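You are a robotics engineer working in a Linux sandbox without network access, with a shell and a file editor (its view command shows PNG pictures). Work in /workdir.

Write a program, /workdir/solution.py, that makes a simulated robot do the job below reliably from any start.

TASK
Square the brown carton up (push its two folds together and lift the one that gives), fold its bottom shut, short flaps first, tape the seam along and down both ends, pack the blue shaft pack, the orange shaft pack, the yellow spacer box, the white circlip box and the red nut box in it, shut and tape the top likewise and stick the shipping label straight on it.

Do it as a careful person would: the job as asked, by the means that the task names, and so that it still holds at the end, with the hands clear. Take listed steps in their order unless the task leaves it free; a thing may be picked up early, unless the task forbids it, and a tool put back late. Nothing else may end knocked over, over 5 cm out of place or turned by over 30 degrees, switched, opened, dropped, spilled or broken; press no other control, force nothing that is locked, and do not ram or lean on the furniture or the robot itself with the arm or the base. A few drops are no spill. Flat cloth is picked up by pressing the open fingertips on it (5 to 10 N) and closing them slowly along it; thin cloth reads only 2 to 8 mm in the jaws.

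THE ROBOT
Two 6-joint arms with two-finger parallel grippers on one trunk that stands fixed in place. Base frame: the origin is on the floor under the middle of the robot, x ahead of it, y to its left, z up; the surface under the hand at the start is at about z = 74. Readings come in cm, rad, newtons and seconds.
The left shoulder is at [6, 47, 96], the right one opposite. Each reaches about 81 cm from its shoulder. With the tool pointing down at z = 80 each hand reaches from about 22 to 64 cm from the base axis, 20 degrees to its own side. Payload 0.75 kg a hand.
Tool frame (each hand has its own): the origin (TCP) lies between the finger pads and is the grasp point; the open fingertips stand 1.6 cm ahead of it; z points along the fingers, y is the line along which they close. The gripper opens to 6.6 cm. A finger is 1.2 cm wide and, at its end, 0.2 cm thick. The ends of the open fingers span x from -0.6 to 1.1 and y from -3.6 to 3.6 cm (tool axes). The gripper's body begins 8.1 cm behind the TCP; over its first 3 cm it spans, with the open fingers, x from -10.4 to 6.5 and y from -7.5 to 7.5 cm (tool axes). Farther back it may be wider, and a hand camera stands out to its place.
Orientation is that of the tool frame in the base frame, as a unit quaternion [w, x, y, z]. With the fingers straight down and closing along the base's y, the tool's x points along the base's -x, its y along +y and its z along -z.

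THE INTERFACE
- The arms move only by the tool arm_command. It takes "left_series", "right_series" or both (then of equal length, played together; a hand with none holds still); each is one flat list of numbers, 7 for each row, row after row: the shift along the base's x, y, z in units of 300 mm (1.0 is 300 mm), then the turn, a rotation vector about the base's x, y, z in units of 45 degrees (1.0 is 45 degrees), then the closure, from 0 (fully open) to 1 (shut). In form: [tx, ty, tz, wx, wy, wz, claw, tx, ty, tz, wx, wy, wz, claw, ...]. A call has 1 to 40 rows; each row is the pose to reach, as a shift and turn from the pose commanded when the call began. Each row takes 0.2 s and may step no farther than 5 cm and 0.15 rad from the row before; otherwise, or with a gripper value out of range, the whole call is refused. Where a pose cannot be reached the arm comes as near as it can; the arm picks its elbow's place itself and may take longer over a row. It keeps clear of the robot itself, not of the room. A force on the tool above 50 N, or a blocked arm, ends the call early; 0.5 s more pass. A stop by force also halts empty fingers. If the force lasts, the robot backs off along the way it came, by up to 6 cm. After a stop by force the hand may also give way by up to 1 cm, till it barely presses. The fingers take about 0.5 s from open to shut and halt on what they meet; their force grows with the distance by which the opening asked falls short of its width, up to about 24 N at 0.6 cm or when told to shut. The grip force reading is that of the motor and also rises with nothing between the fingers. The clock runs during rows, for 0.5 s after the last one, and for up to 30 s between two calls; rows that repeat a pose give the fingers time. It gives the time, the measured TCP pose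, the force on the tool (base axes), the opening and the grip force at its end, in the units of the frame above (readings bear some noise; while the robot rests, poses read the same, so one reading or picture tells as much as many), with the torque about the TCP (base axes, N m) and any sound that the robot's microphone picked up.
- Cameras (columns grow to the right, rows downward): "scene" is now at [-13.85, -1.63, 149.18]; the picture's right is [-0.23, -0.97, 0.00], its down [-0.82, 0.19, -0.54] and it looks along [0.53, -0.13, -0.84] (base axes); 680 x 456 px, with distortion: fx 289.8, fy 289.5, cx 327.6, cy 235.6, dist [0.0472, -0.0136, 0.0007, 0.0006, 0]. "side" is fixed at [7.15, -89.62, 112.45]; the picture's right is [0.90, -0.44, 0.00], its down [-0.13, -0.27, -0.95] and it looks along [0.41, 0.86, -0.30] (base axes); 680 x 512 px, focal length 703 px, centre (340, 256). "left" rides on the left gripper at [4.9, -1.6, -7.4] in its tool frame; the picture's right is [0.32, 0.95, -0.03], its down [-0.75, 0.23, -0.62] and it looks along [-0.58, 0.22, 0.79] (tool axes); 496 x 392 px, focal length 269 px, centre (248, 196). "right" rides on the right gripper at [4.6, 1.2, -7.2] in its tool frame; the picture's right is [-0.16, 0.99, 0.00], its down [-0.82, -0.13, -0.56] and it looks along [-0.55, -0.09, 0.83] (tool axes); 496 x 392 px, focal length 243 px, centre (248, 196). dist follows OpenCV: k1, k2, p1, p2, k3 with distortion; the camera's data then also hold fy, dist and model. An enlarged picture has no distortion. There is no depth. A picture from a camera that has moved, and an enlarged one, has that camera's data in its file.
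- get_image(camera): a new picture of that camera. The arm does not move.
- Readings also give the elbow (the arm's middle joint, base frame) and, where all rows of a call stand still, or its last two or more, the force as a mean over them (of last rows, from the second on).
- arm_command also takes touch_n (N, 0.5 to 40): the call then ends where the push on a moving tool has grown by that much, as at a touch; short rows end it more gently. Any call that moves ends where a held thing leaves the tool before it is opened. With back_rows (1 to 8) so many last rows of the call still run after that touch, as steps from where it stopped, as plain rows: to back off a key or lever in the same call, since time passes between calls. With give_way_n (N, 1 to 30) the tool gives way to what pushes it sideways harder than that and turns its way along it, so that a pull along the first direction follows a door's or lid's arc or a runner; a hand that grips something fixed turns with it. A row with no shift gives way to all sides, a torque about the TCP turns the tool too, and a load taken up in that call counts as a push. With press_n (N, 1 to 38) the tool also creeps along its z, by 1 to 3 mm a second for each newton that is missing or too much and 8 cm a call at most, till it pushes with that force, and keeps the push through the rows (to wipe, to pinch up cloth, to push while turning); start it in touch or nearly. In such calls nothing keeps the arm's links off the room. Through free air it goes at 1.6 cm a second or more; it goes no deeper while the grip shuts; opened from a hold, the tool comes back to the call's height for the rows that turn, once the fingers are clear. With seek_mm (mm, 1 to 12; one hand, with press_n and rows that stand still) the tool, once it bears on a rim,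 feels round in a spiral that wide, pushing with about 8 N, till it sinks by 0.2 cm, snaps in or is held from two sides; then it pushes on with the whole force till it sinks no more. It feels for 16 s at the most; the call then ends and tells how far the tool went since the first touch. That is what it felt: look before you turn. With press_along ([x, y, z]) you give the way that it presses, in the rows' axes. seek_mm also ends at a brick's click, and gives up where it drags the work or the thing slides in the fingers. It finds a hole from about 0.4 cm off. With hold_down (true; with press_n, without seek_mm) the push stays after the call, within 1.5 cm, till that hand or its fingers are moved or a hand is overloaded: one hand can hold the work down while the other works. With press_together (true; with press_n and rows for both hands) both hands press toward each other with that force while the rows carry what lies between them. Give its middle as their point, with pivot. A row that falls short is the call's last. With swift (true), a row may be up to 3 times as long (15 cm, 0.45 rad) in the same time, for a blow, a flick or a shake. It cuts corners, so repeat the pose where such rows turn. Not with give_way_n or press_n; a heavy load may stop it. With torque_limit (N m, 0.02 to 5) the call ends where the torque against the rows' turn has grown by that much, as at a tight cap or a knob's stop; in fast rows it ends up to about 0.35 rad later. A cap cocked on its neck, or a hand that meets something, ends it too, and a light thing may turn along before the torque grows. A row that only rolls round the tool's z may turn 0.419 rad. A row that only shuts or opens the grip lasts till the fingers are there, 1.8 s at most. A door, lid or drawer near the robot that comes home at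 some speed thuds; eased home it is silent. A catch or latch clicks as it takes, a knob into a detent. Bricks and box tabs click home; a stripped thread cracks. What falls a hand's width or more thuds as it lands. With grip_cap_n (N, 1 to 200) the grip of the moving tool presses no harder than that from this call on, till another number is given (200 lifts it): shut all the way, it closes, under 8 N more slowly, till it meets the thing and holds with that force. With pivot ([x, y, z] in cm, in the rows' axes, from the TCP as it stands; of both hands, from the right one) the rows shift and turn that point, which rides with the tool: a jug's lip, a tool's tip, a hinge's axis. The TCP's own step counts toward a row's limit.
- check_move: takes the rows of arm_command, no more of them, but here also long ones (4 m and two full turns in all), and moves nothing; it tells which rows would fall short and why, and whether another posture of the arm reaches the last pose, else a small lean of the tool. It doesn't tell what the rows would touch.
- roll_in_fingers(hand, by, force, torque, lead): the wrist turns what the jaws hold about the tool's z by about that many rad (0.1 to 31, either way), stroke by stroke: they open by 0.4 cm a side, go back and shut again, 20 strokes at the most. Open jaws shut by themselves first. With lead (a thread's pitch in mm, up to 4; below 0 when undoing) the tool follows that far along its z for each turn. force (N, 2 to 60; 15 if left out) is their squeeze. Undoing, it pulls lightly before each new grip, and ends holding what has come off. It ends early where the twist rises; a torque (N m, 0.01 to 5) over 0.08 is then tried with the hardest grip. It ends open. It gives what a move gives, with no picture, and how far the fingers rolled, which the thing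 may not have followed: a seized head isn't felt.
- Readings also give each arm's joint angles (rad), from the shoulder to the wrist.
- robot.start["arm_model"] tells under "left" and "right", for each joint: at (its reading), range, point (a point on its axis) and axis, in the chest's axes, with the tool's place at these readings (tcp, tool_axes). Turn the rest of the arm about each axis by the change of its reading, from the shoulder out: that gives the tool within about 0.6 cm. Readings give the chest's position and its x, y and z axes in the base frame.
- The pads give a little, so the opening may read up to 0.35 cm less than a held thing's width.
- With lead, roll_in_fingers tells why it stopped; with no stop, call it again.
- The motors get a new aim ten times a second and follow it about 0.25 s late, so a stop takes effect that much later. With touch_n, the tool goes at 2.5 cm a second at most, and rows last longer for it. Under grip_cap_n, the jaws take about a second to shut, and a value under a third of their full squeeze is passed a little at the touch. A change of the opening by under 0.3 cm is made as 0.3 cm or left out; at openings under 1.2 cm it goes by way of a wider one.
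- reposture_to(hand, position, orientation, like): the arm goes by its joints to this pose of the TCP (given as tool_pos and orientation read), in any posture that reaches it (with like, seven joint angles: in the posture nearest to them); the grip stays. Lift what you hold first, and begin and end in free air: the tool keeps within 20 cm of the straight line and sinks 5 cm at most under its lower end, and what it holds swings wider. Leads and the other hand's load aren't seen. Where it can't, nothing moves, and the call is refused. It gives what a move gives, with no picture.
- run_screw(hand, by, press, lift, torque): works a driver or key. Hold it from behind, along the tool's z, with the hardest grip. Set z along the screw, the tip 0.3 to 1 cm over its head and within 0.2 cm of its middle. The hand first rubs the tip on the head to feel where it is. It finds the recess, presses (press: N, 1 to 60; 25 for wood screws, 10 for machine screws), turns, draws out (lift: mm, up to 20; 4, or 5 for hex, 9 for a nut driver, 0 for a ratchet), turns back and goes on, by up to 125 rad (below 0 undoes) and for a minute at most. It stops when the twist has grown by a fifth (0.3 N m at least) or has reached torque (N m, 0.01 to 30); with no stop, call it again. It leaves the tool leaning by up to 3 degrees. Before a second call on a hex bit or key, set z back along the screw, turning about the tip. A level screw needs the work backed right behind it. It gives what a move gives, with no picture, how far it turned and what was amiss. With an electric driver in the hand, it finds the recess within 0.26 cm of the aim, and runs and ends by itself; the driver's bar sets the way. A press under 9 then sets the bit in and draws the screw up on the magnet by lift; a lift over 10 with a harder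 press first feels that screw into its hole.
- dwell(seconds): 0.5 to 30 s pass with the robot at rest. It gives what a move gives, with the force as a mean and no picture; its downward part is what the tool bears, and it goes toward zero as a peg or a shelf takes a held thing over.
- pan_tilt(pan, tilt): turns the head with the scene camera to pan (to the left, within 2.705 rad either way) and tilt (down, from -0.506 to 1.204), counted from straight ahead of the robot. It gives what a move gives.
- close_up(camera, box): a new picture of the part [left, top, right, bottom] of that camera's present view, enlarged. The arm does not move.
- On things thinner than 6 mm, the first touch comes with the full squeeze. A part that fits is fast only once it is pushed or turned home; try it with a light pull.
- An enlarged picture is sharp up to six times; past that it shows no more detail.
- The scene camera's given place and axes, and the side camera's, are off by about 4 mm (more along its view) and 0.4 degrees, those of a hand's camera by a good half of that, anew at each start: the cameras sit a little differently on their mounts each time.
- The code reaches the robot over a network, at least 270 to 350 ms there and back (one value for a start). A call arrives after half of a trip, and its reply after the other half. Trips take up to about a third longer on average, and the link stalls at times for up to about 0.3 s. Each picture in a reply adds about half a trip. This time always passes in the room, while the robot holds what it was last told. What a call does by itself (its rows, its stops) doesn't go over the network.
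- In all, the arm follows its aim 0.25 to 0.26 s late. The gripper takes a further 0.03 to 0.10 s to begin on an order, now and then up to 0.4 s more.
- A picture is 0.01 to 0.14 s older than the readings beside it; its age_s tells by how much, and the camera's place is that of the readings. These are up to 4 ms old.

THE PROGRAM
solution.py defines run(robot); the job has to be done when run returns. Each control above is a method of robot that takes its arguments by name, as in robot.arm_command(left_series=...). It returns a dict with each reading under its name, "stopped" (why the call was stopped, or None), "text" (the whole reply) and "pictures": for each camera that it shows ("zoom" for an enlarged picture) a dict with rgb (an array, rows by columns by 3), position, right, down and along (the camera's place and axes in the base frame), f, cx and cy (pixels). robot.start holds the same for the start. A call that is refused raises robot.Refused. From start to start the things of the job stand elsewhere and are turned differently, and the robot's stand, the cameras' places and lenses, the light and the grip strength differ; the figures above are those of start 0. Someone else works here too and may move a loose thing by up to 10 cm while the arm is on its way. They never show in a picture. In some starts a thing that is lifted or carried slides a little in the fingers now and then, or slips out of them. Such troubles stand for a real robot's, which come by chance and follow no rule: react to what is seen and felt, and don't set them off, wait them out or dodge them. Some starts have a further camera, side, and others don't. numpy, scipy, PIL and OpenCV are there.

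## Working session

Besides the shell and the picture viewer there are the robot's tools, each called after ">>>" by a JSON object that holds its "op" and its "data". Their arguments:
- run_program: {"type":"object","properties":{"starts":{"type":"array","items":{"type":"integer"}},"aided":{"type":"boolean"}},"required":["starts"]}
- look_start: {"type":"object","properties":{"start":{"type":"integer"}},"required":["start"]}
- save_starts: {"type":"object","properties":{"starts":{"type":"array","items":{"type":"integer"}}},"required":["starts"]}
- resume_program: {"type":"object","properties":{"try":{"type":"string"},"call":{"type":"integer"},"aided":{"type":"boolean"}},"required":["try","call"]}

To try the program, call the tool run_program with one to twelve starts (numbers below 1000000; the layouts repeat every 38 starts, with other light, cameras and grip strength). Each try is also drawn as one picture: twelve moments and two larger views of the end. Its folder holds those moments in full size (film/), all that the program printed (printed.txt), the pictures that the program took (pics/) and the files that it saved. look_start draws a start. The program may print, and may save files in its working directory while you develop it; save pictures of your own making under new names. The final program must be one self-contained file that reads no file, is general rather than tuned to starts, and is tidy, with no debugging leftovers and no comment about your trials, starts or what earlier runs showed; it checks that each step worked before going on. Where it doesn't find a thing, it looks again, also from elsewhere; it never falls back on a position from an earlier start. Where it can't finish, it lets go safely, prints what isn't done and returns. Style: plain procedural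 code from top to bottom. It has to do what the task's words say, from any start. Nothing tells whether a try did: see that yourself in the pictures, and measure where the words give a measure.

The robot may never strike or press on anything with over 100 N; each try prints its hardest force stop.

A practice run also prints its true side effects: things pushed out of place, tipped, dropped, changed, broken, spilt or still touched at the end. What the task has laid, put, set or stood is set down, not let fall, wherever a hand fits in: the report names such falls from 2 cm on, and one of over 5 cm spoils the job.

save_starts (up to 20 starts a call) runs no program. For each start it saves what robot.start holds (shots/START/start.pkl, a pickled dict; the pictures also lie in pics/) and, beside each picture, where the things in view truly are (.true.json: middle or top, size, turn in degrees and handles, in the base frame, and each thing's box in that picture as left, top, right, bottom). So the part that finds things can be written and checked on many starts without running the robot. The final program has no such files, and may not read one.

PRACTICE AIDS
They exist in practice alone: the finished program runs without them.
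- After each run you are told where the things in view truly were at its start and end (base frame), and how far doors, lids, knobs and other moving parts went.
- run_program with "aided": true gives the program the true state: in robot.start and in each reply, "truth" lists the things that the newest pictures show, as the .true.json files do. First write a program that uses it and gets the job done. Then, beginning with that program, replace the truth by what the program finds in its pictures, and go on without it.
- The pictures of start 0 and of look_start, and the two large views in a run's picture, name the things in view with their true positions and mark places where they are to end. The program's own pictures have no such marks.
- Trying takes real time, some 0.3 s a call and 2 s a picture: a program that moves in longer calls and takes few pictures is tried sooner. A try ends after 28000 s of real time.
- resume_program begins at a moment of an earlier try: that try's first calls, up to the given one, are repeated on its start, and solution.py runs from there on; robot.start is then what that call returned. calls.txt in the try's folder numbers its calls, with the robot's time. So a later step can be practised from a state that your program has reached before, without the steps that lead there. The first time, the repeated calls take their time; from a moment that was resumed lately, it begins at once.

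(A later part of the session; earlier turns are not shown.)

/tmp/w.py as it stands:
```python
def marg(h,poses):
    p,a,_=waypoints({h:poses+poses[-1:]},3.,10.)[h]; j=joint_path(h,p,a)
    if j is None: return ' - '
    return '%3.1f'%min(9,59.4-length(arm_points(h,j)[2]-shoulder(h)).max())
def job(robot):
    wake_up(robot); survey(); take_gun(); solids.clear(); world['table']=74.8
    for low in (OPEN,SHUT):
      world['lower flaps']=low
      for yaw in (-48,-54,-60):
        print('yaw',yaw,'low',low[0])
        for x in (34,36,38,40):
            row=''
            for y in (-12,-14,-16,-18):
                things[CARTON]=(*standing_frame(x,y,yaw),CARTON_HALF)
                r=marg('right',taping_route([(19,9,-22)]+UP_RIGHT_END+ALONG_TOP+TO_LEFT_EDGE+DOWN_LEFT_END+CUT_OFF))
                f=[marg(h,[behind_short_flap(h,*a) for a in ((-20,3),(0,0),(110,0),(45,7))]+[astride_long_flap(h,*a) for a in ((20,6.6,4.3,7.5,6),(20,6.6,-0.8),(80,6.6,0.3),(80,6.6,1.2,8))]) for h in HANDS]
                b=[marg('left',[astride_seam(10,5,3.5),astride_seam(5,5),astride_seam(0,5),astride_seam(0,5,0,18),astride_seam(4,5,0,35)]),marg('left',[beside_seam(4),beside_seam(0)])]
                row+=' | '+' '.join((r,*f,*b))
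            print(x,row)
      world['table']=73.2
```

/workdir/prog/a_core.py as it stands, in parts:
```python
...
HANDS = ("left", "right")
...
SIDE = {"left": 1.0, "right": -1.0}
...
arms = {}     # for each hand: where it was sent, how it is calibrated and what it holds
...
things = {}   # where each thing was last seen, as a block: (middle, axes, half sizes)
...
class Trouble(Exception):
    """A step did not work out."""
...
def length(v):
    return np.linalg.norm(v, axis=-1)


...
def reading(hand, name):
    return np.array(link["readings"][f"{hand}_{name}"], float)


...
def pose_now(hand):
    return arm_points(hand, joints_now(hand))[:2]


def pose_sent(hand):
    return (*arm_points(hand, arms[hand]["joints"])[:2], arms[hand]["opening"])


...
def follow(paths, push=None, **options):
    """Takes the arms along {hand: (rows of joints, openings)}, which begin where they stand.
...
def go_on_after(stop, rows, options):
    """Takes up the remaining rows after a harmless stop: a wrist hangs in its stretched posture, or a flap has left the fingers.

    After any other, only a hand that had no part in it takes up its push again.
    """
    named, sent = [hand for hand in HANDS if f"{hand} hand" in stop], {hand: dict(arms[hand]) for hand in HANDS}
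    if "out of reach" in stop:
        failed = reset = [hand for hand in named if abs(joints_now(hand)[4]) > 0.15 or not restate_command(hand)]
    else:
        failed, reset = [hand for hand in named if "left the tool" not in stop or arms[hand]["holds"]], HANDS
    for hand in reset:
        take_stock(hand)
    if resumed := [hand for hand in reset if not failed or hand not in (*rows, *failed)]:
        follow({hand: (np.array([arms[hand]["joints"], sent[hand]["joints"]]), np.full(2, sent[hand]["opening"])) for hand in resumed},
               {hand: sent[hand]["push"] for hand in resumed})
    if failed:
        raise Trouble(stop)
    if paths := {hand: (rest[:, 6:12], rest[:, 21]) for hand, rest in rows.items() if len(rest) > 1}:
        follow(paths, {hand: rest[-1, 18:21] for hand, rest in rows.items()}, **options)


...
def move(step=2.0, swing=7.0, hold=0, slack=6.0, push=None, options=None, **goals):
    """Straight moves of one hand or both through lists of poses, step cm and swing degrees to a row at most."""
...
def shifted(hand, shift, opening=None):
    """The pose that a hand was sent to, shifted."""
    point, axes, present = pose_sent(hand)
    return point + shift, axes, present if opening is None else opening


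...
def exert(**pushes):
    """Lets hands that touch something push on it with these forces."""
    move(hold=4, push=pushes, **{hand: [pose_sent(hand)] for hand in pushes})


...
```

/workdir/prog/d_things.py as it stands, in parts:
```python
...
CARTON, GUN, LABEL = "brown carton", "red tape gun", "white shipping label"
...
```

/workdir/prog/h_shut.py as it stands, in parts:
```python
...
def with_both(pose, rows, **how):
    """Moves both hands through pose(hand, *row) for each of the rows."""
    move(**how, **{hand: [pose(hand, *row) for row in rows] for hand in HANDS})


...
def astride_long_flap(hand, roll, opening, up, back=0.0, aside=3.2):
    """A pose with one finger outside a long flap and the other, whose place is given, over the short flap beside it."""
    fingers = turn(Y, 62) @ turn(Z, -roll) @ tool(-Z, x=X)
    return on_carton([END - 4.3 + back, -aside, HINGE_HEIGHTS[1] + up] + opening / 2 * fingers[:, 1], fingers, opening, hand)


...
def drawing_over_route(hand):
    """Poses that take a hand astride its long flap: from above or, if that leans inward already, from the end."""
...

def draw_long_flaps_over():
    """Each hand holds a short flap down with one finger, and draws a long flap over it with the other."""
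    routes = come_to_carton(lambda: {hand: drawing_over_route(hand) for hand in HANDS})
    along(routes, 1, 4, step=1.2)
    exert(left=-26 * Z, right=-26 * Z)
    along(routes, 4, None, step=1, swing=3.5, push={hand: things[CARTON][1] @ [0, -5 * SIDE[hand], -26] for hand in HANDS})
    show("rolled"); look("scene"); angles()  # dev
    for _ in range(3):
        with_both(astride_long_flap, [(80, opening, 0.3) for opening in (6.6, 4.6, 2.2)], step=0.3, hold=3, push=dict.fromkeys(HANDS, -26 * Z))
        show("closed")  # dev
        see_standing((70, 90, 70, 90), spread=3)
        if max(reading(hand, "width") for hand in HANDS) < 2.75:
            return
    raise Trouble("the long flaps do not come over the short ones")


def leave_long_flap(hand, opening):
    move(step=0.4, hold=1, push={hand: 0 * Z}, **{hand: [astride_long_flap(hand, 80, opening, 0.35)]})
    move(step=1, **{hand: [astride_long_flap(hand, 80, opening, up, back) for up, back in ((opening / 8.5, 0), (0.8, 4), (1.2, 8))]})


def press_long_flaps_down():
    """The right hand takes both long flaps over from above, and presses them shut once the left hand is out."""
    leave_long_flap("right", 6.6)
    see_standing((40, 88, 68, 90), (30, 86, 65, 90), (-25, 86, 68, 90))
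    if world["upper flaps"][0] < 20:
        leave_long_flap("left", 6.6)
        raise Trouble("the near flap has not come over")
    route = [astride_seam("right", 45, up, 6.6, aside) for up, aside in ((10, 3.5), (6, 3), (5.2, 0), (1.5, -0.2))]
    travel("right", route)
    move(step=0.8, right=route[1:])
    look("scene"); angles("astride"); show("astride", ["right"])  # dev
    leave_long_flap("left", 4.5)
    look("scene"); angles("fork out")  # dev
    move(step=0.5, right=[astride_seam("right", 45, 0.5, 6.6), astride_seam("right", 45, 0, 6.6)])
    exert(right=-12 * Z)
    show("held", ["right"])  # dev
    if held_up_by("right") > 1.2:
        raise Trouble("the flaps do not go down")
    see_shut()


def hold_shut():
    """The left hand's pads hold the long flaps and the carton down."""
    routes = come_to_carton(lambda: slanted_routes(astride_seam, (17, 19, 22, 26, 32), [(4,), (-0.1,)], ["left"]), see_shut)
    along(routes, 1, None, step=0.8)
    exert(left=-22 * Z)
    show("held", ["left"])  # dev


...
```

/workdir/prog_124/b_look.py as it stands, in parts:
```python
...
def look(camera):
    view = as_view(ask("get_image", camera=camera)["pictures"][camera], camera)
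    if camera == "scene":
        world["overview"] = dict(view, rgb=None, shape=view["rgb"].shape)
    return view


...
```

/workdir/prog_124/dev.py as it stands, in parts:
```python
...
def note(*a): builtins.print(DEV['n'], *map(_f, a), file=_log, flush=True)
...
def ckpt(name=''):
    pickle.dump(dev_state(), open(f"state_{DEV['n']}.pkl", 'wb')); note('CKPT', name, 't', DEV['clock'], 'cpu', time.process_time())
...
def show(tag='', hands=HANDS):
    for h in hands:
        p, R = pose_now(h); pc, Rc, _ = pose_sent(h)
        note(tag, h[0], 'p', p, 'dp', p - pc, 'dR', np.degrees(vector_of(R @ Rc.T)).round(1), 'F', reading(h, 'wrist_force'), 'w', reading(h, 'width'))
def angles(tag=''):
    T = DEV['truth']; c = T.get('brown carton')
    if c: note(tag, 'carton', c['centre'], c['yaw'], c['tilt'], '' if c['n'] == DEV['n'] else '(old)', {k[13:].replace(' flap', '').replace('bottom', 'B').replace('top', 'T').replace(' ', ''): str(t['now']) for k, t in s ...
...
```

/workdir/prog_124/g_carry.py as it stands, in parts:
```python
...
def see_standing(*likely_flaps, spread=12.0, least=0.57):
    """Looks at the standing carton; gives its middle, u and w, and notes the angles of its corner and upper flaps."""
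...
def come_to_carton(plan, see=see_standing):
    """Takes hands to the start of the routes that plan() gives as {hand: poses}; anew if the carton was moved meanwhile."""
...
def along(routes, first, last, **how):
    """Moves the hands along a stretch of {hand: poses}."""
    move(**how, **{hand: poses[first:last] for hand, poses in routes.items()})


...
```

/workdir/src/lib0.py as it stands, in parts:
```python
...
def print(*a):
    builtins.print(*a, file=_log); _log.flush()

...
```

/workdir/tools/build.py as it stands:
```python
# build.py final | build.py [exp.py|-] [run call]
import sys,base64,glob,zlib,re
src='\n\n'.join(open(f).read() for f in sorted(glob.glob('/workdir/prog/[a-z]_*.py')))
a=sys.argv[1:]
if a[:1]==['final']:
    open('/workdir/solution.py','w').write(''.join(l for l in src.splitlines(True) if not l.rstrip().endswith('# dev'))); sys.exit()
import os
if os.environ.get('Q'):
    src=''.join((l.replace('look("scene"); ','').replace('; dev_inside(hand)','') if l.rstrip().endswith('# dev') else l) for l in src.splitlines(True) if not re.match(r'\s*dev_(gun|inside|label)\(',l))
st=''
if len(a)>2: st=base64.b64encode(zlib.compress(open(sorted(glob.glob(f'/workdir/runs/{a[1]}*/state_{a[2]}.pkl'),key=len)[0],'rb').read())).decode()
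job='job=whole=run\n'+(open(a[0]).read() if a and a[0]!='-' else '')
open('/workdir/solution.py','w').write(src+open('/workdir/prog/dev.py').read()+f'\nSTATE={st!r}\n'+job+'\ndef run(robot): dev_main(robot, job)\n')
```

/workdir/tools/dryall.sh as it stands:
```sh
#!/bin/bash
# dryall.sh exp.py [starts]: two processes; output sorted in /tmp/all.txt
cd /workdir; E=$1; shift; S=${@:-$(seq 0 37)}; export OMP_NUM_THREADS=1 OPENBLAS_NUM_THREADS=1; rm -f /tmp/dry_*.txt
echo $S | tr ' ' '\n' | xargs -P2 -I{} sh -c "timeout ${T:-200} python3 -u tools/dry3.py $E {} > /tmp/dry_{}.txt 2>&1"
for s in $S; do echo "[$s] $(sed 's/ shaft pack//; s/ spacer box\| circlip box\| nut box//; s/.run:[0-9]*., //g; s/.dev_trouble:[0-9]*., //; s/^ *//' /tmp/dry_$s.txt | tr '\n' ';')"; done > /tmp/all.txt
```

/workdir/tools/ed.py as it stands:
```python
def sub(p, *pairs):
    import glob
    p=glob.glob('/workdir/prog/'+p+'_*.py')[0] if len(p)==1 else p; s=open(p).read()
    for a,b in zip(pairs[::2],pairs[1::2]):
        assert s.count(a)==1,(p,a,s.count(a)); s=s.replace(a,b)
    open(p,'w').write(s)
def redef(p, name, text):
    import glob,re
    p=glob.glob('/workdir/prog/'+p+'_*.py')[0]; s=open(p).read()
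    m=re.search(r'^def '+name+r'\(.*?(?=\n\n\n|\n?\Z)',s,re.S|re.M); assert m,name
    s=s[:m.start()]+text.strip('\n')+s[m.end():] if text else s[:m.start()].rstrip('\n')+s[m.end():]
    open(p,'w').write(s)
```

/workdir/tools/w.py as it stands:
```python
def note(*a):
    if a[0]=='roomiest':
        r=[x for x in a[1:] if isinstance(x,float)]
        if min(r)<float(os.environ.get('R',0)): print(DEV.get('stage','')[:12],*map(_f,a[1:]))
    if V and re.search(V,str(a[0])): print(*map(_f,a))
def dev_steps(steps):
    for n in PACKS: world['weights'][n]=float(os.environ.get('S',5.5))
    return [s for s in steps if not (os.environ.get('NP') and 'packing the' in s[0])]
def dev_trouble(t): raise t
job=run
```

```bash
cd /workdir && python3 - <<'EOF'
exec(open('/workdir/tools/ed.py').read())
sub('a','''follow({hand: (np.array([arms[hand]["joints"], sent[hand]["joints"]]), np.full(2, sent[hand]["opening"])) for hand in resumed},''',
'''follow({hand: (np.linspace(arms[hand]["joints"], sent[hand]["joints"], 5), np.full(5, sent[hand]["opening"])) for hand in resumed},''')
redef('h','draw_long_flaps_over','''
def draw_long_flaps_over():
    """Each hand holds a short flap down with one finger, and draws a long flap over it with the other.

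    The push eases as the jaws close, or the lower finger would dig into the card.
    """
    routes = come_to_carton(lambda: {hand: drawing_over_route(hand) for hand in HANDS})
    along(routes, 1, 4, step=1.2)
    exert(left=-26 * Z, right=-26 * Z)
    along(routes, 4, None, step=1, swing=3.5, push={hand: things[CARTON][1] @ [0, -5 * SIDE[hand], -26] for hand in HANDS})
    show("rolled"); look("scene"); angles()  # dev
    for _ in range(3):
        with_both(astride_long_flap, [(80, opening, 0.3) for opening in (6.6, 4.6, 2.2)], step=0.3, hold=3, push=dict.fromkeys(HANDS, -14 * Z))
        show("closed")  # dev
        see_standing((70, 90, 70, 90), spread=3)
        if max(reading(hand, "width") for hand in HANDS) < 2.75:
            return
        with_both(astride_long_flap, [(80, 6.6, 0.3)], step=0.3, push=dict.fromkeys(HANDS, -26 * Z))
    raise Trouble("the long flaps do not come over the short ones")
''')
redef('h','leave_long_flap','''
def leave_long_flap(hand, opening, rolls=(80, 45, 20)):
    """Draws a hand out toward the carton's end. A finger that has caught in the card comes free when it is rolled."""
    for roll in rolls:
        route = [astride_long_flap(hand, roll, opening, up, back) for up, back in ((0.35, 0), (opening / 8.5, 0), (0.75, 2.5), (1.2, 8))]
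        move(step=0.4, swing=4, hold=1, push={hand: 0 * Z}, **{hand: route[:1]})
        move(step=1, **{hand: route[1:3]})
        show("leaving", [hand])  # dev
        if length(pose_now(hand)[0] - pose_sent(hand)[0]) < 1.2:
            break
        note("RETRY finger caught")  # dev
    move(step=1, **{hand: route[3:]})
''')
sub('h','''        leave_long_flap("left", 6.6)
        raise Trouble("the near''','''        raise Trouble("the near''',
'''    draw_long_flaps_over()
    ckpt()  # dev
    press_long_flaps_down()
''','''    try:
        draw_long_flaps_over()
        ckpt()  # dev
        press_long_flaps_down()
    except Trouble:
        for hand in HANDS[::-1]:
            if length(pose_now(hand)[0] - astride_long_flap(hand, 60, 5, 0, 1.5)[0]) < 4:
                leave_long_flap(hand, 6.6, (45, 20))
        raise
''')
EOF
cat > exp/t.py <<'EOF'
def job(robot):
    u=things[CARTON][1][:,0]
    move(step=1,right=[shifted('right',-2*u)]); exert(left=-14*Z)
    see_standing((40,90,70,90))
    press_long_flaps_down(); hold_shut()
EOF
python3 tools/build.py exp/t.py 131_start170 245
```

```text
(no output)
```

>>> {"op": "resume_program", "data": {"try": "131_start170", "call": 248, "aided": true}}

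```text
start 170: the program ran to its end; ended at 605 s after 27 calls; force stops 0; side effects: ct carton back bottom is still touched; ct carton front bottom is still touched; picture: runs/133_start170/film.png
truly, at the start (base frame, cm): brown carton middle [45.3, -2.2, 75.3], turned -93.0 degrees; blue shaft pack middle [66.9, 10.7, 76.3], turned 87.0 degrees; brown carton inside top [40.9, -1.9, 83.5], turned -93.0 degrees; orange shaft pack middle [68.2, -20.2, 76.3], turned -88.0 degrees; yellow spacer box middle [34.3, 21.1, 76.7], turned 40.0 degrees; white circlip box middle [42.2, 34.2, 76.7], turned -139.0 degrees; red nut box middle [51.0, 41.7, 76.7], turned -150.0 degrees; shipping label middle [54.0, 30.7, 82.4], turned -102.0 degrees; label feeder middle [56.6, 30.2, 78.7], turned -102.0 degrees; brown carton front bottom flap middle [36.2, -1.7, 75.3], turned to 0.0 degrees (shut 90.0, open 0.0); brown carton left bottom flap middle [36.9, 3.8, 76.0], turned to 0.0 degrees (shut 90.0, open 0.0); brown carton back bottom flap middle [35.3, -17.6, 76.2], turned to 0.0 degrees (shut 90.0, open 0.0); brown carton left wall middle [45.6, 3.3, 76.0], turned to 2.0 degrees (shut 90.0, open 0.0); brown carton back wall middle [44.4, -18.1, 76.2], turned to 178.0 degrees (shut 90.0, open 0.0); brown carton front top flap middle [54.4, -2.7, 75.3], turned to 0.0 degrees (shut 90.0, open 0.0); brown carton left top flap middle [54.3, 2.9, 76.0], turned to 0.0 degrees (shut 90.0, open 0.0)
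truly, at the end (base frame, cm): brown carton middle [33.5, -21.6, 88.3], turned -54.0 degrees; blue shaft pack middle [66.9, 10.7, 76.3], turned 87.0 degrees; brown carton inside top [40.2, -16.9, 92.7], turned -54.0 degrees; orange shaft pack middle [68.2, -20.2, 76.3], turned -88.0 degrees; yellow spacer box middle [34.3, 21.1, 76.7], turned 40.0 degrees; white circlip box middle [42.2, 34.2, 76.7], turned -139.0 degrees; red nut box middle [51.0, 41.7, 76.7], turned -150.0 degrees; shipping label middle [54.0, 30.7, 82.4], turned -102.0 degrees; brown carton left bottom flap middle [34.5, -8.7, 92.9], turned to 90.0 degrees (shut 90.0, open 0.0); brown carton right bottom flap middle [45.4, -24.5, 92.9], turned to 90.0 degrees (shut 90.0, open 0.0); brown carton front bottom flap middle [36.8, -19.3, 93.3], turned to 90.3 degrees (shut 90.0, open 0.0); brown carton back bottom flap middle [43.1, -14.0, 93.3], turned to 90.3 degrees (shut 90.0, open 0.0); brown carton left wall middle [32.0, -5.5, 88.3], turned to 92.3 degrees (shut 90.0, open 0.0); brown carton back wall middle [46.5, -11.6, 88.3], turned to 87.7 degrees (shut 90.0, open 0.0); brown carton left top flap middle [32.0, -5.5, 79.5], turned to -0.0 degrees (shut 90.0, open 0.0); brown carton back top flap middle [46.4, -11.7, 79.1], turned to 1.6 degrees (shut 90.0, open 0.0)
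truly, parts that move: brown carton front bottom flap turns from 90 (shut) to 0 (open) degrees: 0 at the start, 0 to 90.3 on the way, 90.3 at the end; brown carton left bottom flap turns from 90 (shut) to 0 (open) degrees: 0 at the start, 0 to 93.8 on the way, 90 at the end; brown carton back bottom flap turns from 90 (shut) to 0 (open) degrees: 0 at the start, 0 to 90.3 on the way, 90.3 at the end; brown carton left wall turns from 90 (shut) to 0 (open) degrees: 2 at the start, 2 to 92.3 on the way, 92.3 at the end; brown carton back wall turns from 90 (shut) to 0 (open) degrees: 178 at the start, 87.7 to 178 on the way, 87.7 at the end; brown carton front top flap turns from 90 (shut) to 0 (open) degrees: 0 at the start, 0 to 0 on the way, 0 at the end; brown carton left top flap turns from 90 (shut) to 0 (open) degrees: 0 at the start, 0 to 0 on the way, -0 at the end; brown carton right bottom flap turns from 90 (shut) to 0 (open) degrees: 89.9 at the start, 88.6 to 90 on the way, 90 at the end
```

```bash
cd /workdir; sed -E 's/ +/ /g; s/ (back|left|right)wall:[0-9.]+//g' runs/133*/log.txt | cut -c1-170
```

```text
248 carton fit [ 40.26 -16.55 -55.32 93.5 42.35 89.97 73.5 90. ] 0.90 0.65
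248 carton (33.20 -21.60 88.30) -55.00 90 {backB:73.4 backT:4.3 frontB:41.3 leftB:93.8}
250 leaving r p [ 41.58 -24.37 96.48] dp [-1.48 2.86 -0.14] dR [1.2 1.4 3. ] F [-20.5 22. -3.2] w 6.53
250 RETRY finger caught
251 ! (stopped in row 5 (left hand): the held thing left the tool; the commanded pose is now the measured one)
254 leaving r p [ 41.62 -28.31 95.98] dp [-0.24 0.27 0.17] dR [ 0.5 -0.3 0.5] F [-11.4 2.6 3.5] w 6.56
256 carton fit [ 40.24 -16.94 -53.72 92.11 40.49 86.87 75.58 90. ] 0.94 0.75
256 carton (33.50 -22.00 88.30) -54.00 90 {backB:74.8 frontB:40.4 leftB:93.7}
260 astride carton (33.60 -21.90 88.30) -54.00 90 {backB:74.8 frontB:70.9 leftB:93.8}
260 astride r p [ 42.77 -19.88 95.98] dp [-0. 0.17 0.58] dR [ 0.3 -0. -0.5] F [ 3.1 -0.6 8.7] w 6.59
262 leaving l p [36.81 -6.04 95.54] dp [ 0.09 0.02 -0.16] dR [ 0.1 -0.2 0.1] F [ 5.9 -10.6 -3.6] w 4.45
264 fork out carton (33.60 -21.60 88.30) -54.00 90 {backB:67.5 frontB:70.5}
266 held r p [ 42.6 -19.75 94.18] dp [-0.02 0.41 0.29] dR [ 1.2 -0.2 -0.3] F [-0.4 -0.1 16.3] w 6.59
267 carton fit [ 40.29 -16.66 -54.24 91.85 90. 90. 90. 90. ] 0.96 0.73
267 carton (33.50 -21.60 88.30) -54.00 90 {backwall:87.7}
270 carton fit [ 40.3 -16.65 -54.39 92. 90. 90. 90. 90. ] 0.97 0.73
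270 carton (33.50 -21.60 88.30) -54.00 90 {backT:1.6}
272 held l p [33.93 -7.68 93.75] dp [ 0.07 0.05 -0.05] dR [-0.3 -0.1 0. ] F [ 8.2 -16.4 15.6] w 5.06
272 CKPT end t 604.30 cpu 2.26
```

```bash
cd /workdir && python3 - <<'EOF'
import glob,re
for d in sorted(glob.glob('/workdir/runs/12[039]_start*')):
    out=[]; cur=None
    for l in open(d+'/log.txt'):
        w=l.split()
        if len(w)>2 and w[1]=='touch': cur=[w[2],w[4]]; out.append(cur)
        elif cur and len(w)>2 and w[1]=='push': cur+= [w[4],w[2]+'N']
        elif cur and len(cur)==4 and w[1]=='carton' and w[2]!='fit':
            m=re.search(r'(?:left|right)wall:([0-9.]+)',l); cur.append('OK' if m and float(m.group(1))>8 else 'tilt'+w[6])
        if 'CKPT standing' in l: break
    print(d[14:],' | '.join(' '.join(c) for c in out))
EOF
```

```text
120_start39 l [43.72 | l [43.95 | -0.20 -0.56 -0.56 15N OK
120_start52 l [45.72 | l [46.03 | -0.20 -0.40 -0.38 15N OK
120_start55 l [38.25 | l [38.36 | l [38.46 | -0.20 -0.57 -0.57 15N OK
120_start56 l [45.59 | l [45.77 | -0.20 -0.38 -0.35 15N OK
120_start58 l [43.97 | l [43.99 | l [44.21 | -0.20 -0.42 -0.43 15N OK
120_start60 l [47.01 | l [47.12 | l [47.23 | -0.20 -0.07 -0.18 15N OK
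120_start61 l [35.72 | l [35.83 | -0.20 -0.41 -0.52 15N OK
120_start62 l [41.18 | l [41.32 | -0.20 -0.74 -0.72 15N tilt3 | -0.20 -0.74 -0.75 15N OK
120_start63 l [36.77 | l [36.91 | -0.20 -0.01 0.09 15N tilt0 | -0.40 -0.22 -0.19 15N OK
120_start65 l [38.09 | l [38.13 | l [38.29 | -0.20 -0.24 -0.28 15N OK
120_start67 l [45.1 | l [45.21 | l [45.5 | -0.20 -0.32 -0.32 15N OK
120_start70 l [41. | l [41. | l [41.08 | -0.20 -0.24 -0.29 15N OK
123_start38 l [37.28 | l [37.32 | -0.20 -0.68 -0.63 15N tilt5 | -0.40 -0.67 -0.63 15N tilt5 | -0.05 -0.41 -0.48 15N OK
123_start62 l [41.13 | l [41.25 | -0.20 -0.68 | -0.20 -0.65 | -0.20 -0.58 -0.57 15N OK
123_start68 l [35.07 | l [35.18 | -0.20 -0.43 -0.43 15N OK
123_start69 l [44.76 | l [44.99 | -0.20 -0.41 -0.52 15N OK
123_start71 l [46.55 | l [46.68 | l [46.87 | -0.20 -0.34 -0.35 15N OK
123_start72 l [40. | l [40.29 | -0.20 -0.64 -0.67 15N tilt5 | -0.40 -0.67 -0.64 15N tilt5 | -0.05 -0.43 -0.53 15N OK
123_start73 l [41.8 | l [41.96 | l [42.17 | -0.20 -0.08 -0.14 15N OK
123_start74 l [41.48 | l [41.58 | l [41.81 | -0.20 -0.21 -0.30 15N tilt5 | -0.40 -0.52 -0.53 15N tilt5 | -0.05 -0.24 -0.29 15N OK
123_start75 l [41.72 | l [41.74 | -0.20 -0.29 -0.31 15N OK
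123_start82 l [36.74 | l [36.85 | -0.20 -0.54 -0.57 15N OK
123_start88 l [44.13 | l [44.24 | -0.20 -0.31 -0.42 15N OK
123_start92 l [40.46 | l [40.7 | -0.20 -0.64 -0.59 15N tilt5 | -0.40 -0.76 -0.76 15N tilt5 | -0.05 -0.32 -0.35 15N OK
129_start170 l [46. | l [46.09 | -0.20 -0.26 -0.26 15N OK
129_start177 l [35.91 | l [35.93 | l [35.99 | -0.20 -0.06 0.03 15N tilt0 | -0.03 0.22 0.24 15N tilt0 | -0.40 -0.55 -0.45 15N tilt5 | 0.12 0.13 0.20 22N tilt0 | -0.55 -0.60 -0.58 22N tilt5 | -0.30 -0.20 -0.08 22N OK
129_start178 l [39.58 | l [39.68 | -0.20 -0.42 -0.46 15N OK
129_start180 l [37.73 | l [37.98 | -0.20 -0.41 -0.37 15N OK
```

```bash
cd /workdir && cat tools/check.py; python3 tools/build.py final && python3 tools/lint.py | tail -5; python3 tools/check.py 126 0 3
```

```text
# check.py RUNNO first last : per try: bottom top/left, bottom right end, top right end, final
import sys,glob,json,numpy as np,cv2,re
dirs=sorted(glob.glob(f'/workdir/runs/{sys.argv[1]}_*'),key=lambda d:int(d.split('start')[-1]))[int(sys.argv[2]):int(sys.argv[3])]
rows=[]
for d in dirs:
    js=sorted(glob.glob(d+'/pics/*.json'),key=lambda f:int(f.split('/')[-1].split('_')[0])); js=[j for j in js if 'true' not in j]
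    ends=[]
    for k,j in enumerate(js):
        if j.endswith('right.json'):
            c=json.load(open(j)); a=np.array(c['along']); p=np.array(c['position'])
            if a[:2]@[-0.61,0.79]>0.55 and -48<p[1]<-25: ends.append(k)
    pics=[js[ends[0]-1],js[ends[0]],js[ends[-1]],js[-2]]
    ims=[cv2.resize(cv2.imread(p[:-4]+'png'),(400,280),interpolation=cv2.INTER_AREA) for p in pics]
    cv2.putText(ims[0],d.split('start')[-1]+f' ({len(ends)})',(5,22),0,0.7,(0,255,255),2); rows.append(np.hstack(ims))
cv2.imwrite(f'/workdir/v/check_{sys.argv[1]}_{sys.argv[2]}.png',np.vstack(rows))
undefined top way
undefined top grip
2774 lines; longest 157 over 140: 25
[]
triple blank 0
```

View /workdir/v/check_126_0.png

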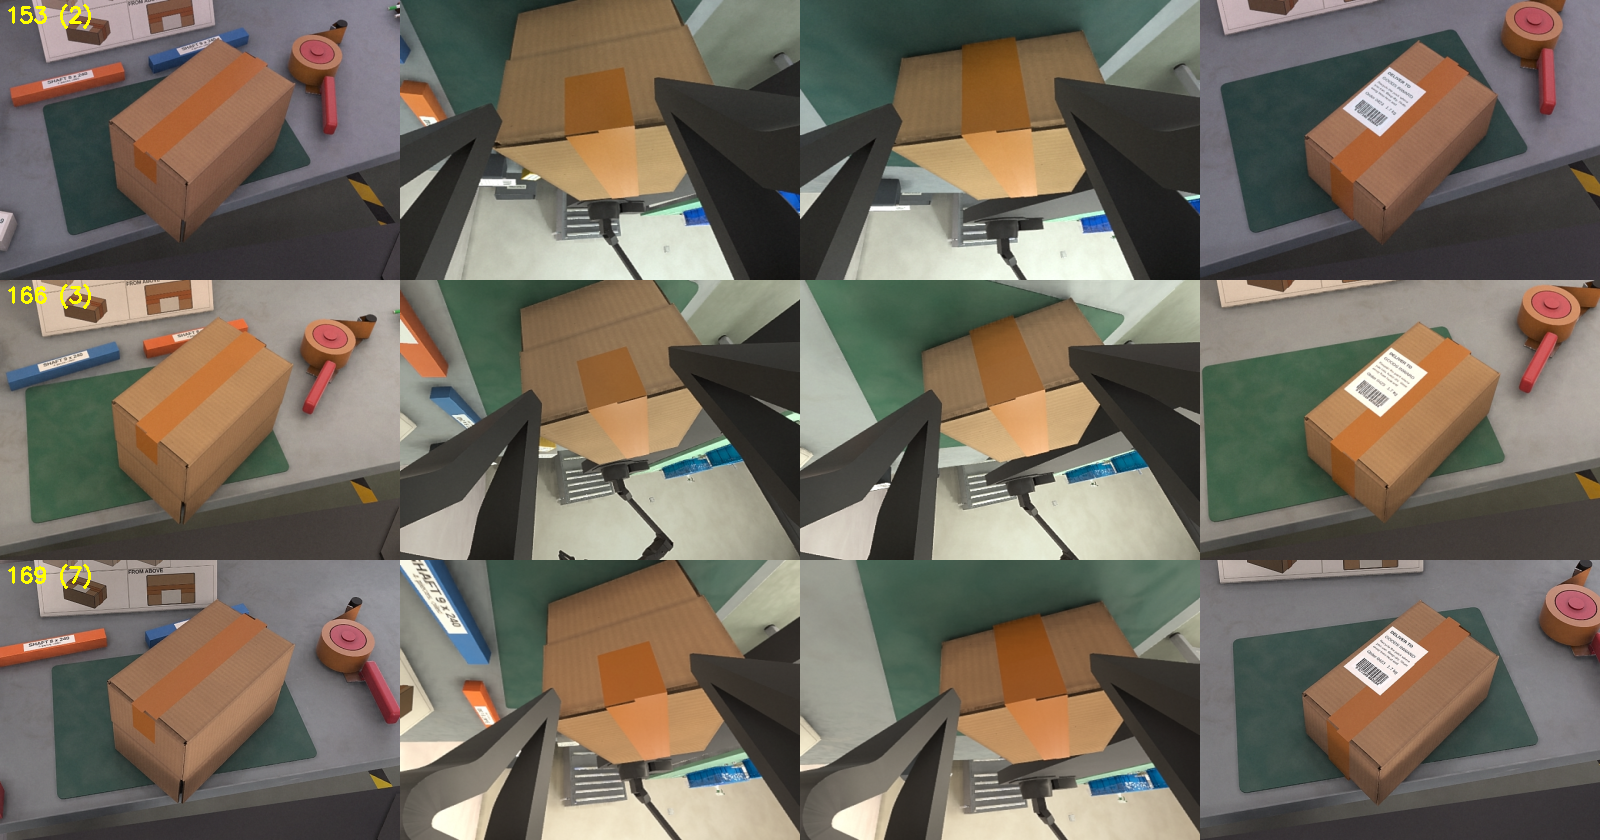

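```bash
cd /workdir && python3 tools/check.py 126 4 8; python3 tools/check.py 126 10 12; python3 - <<'EOF'
import cv2,numpy as np
a=np.vstack([cv2.imread('/workdir/v/check_126_4.png'),cv2.imread('/workdir/v/check_126_10.png')])
cv2.imwrite('/workdir/v/a.png',cv2.resize(a,None,fx=0.75,fy=0.75,interpolation=cv2.INTER_AREA))
EOF
python3 tools/build.py - && T=250 tools/dryall.sh tools/w.py 0 1 >/dev/null 2>&1; tail -4 /tmp/all.txt | cut -c1-200; python3 tools/build.py final; cp solution.py exp/sol_134.py; rm -rf prog_134; cp -r prog prog_134; grep -c 'dev' solution.py
```

```text
[0] 0 ok 1195 437 10.2;
[1] 1 ok 1357 500 12.0;
0
```

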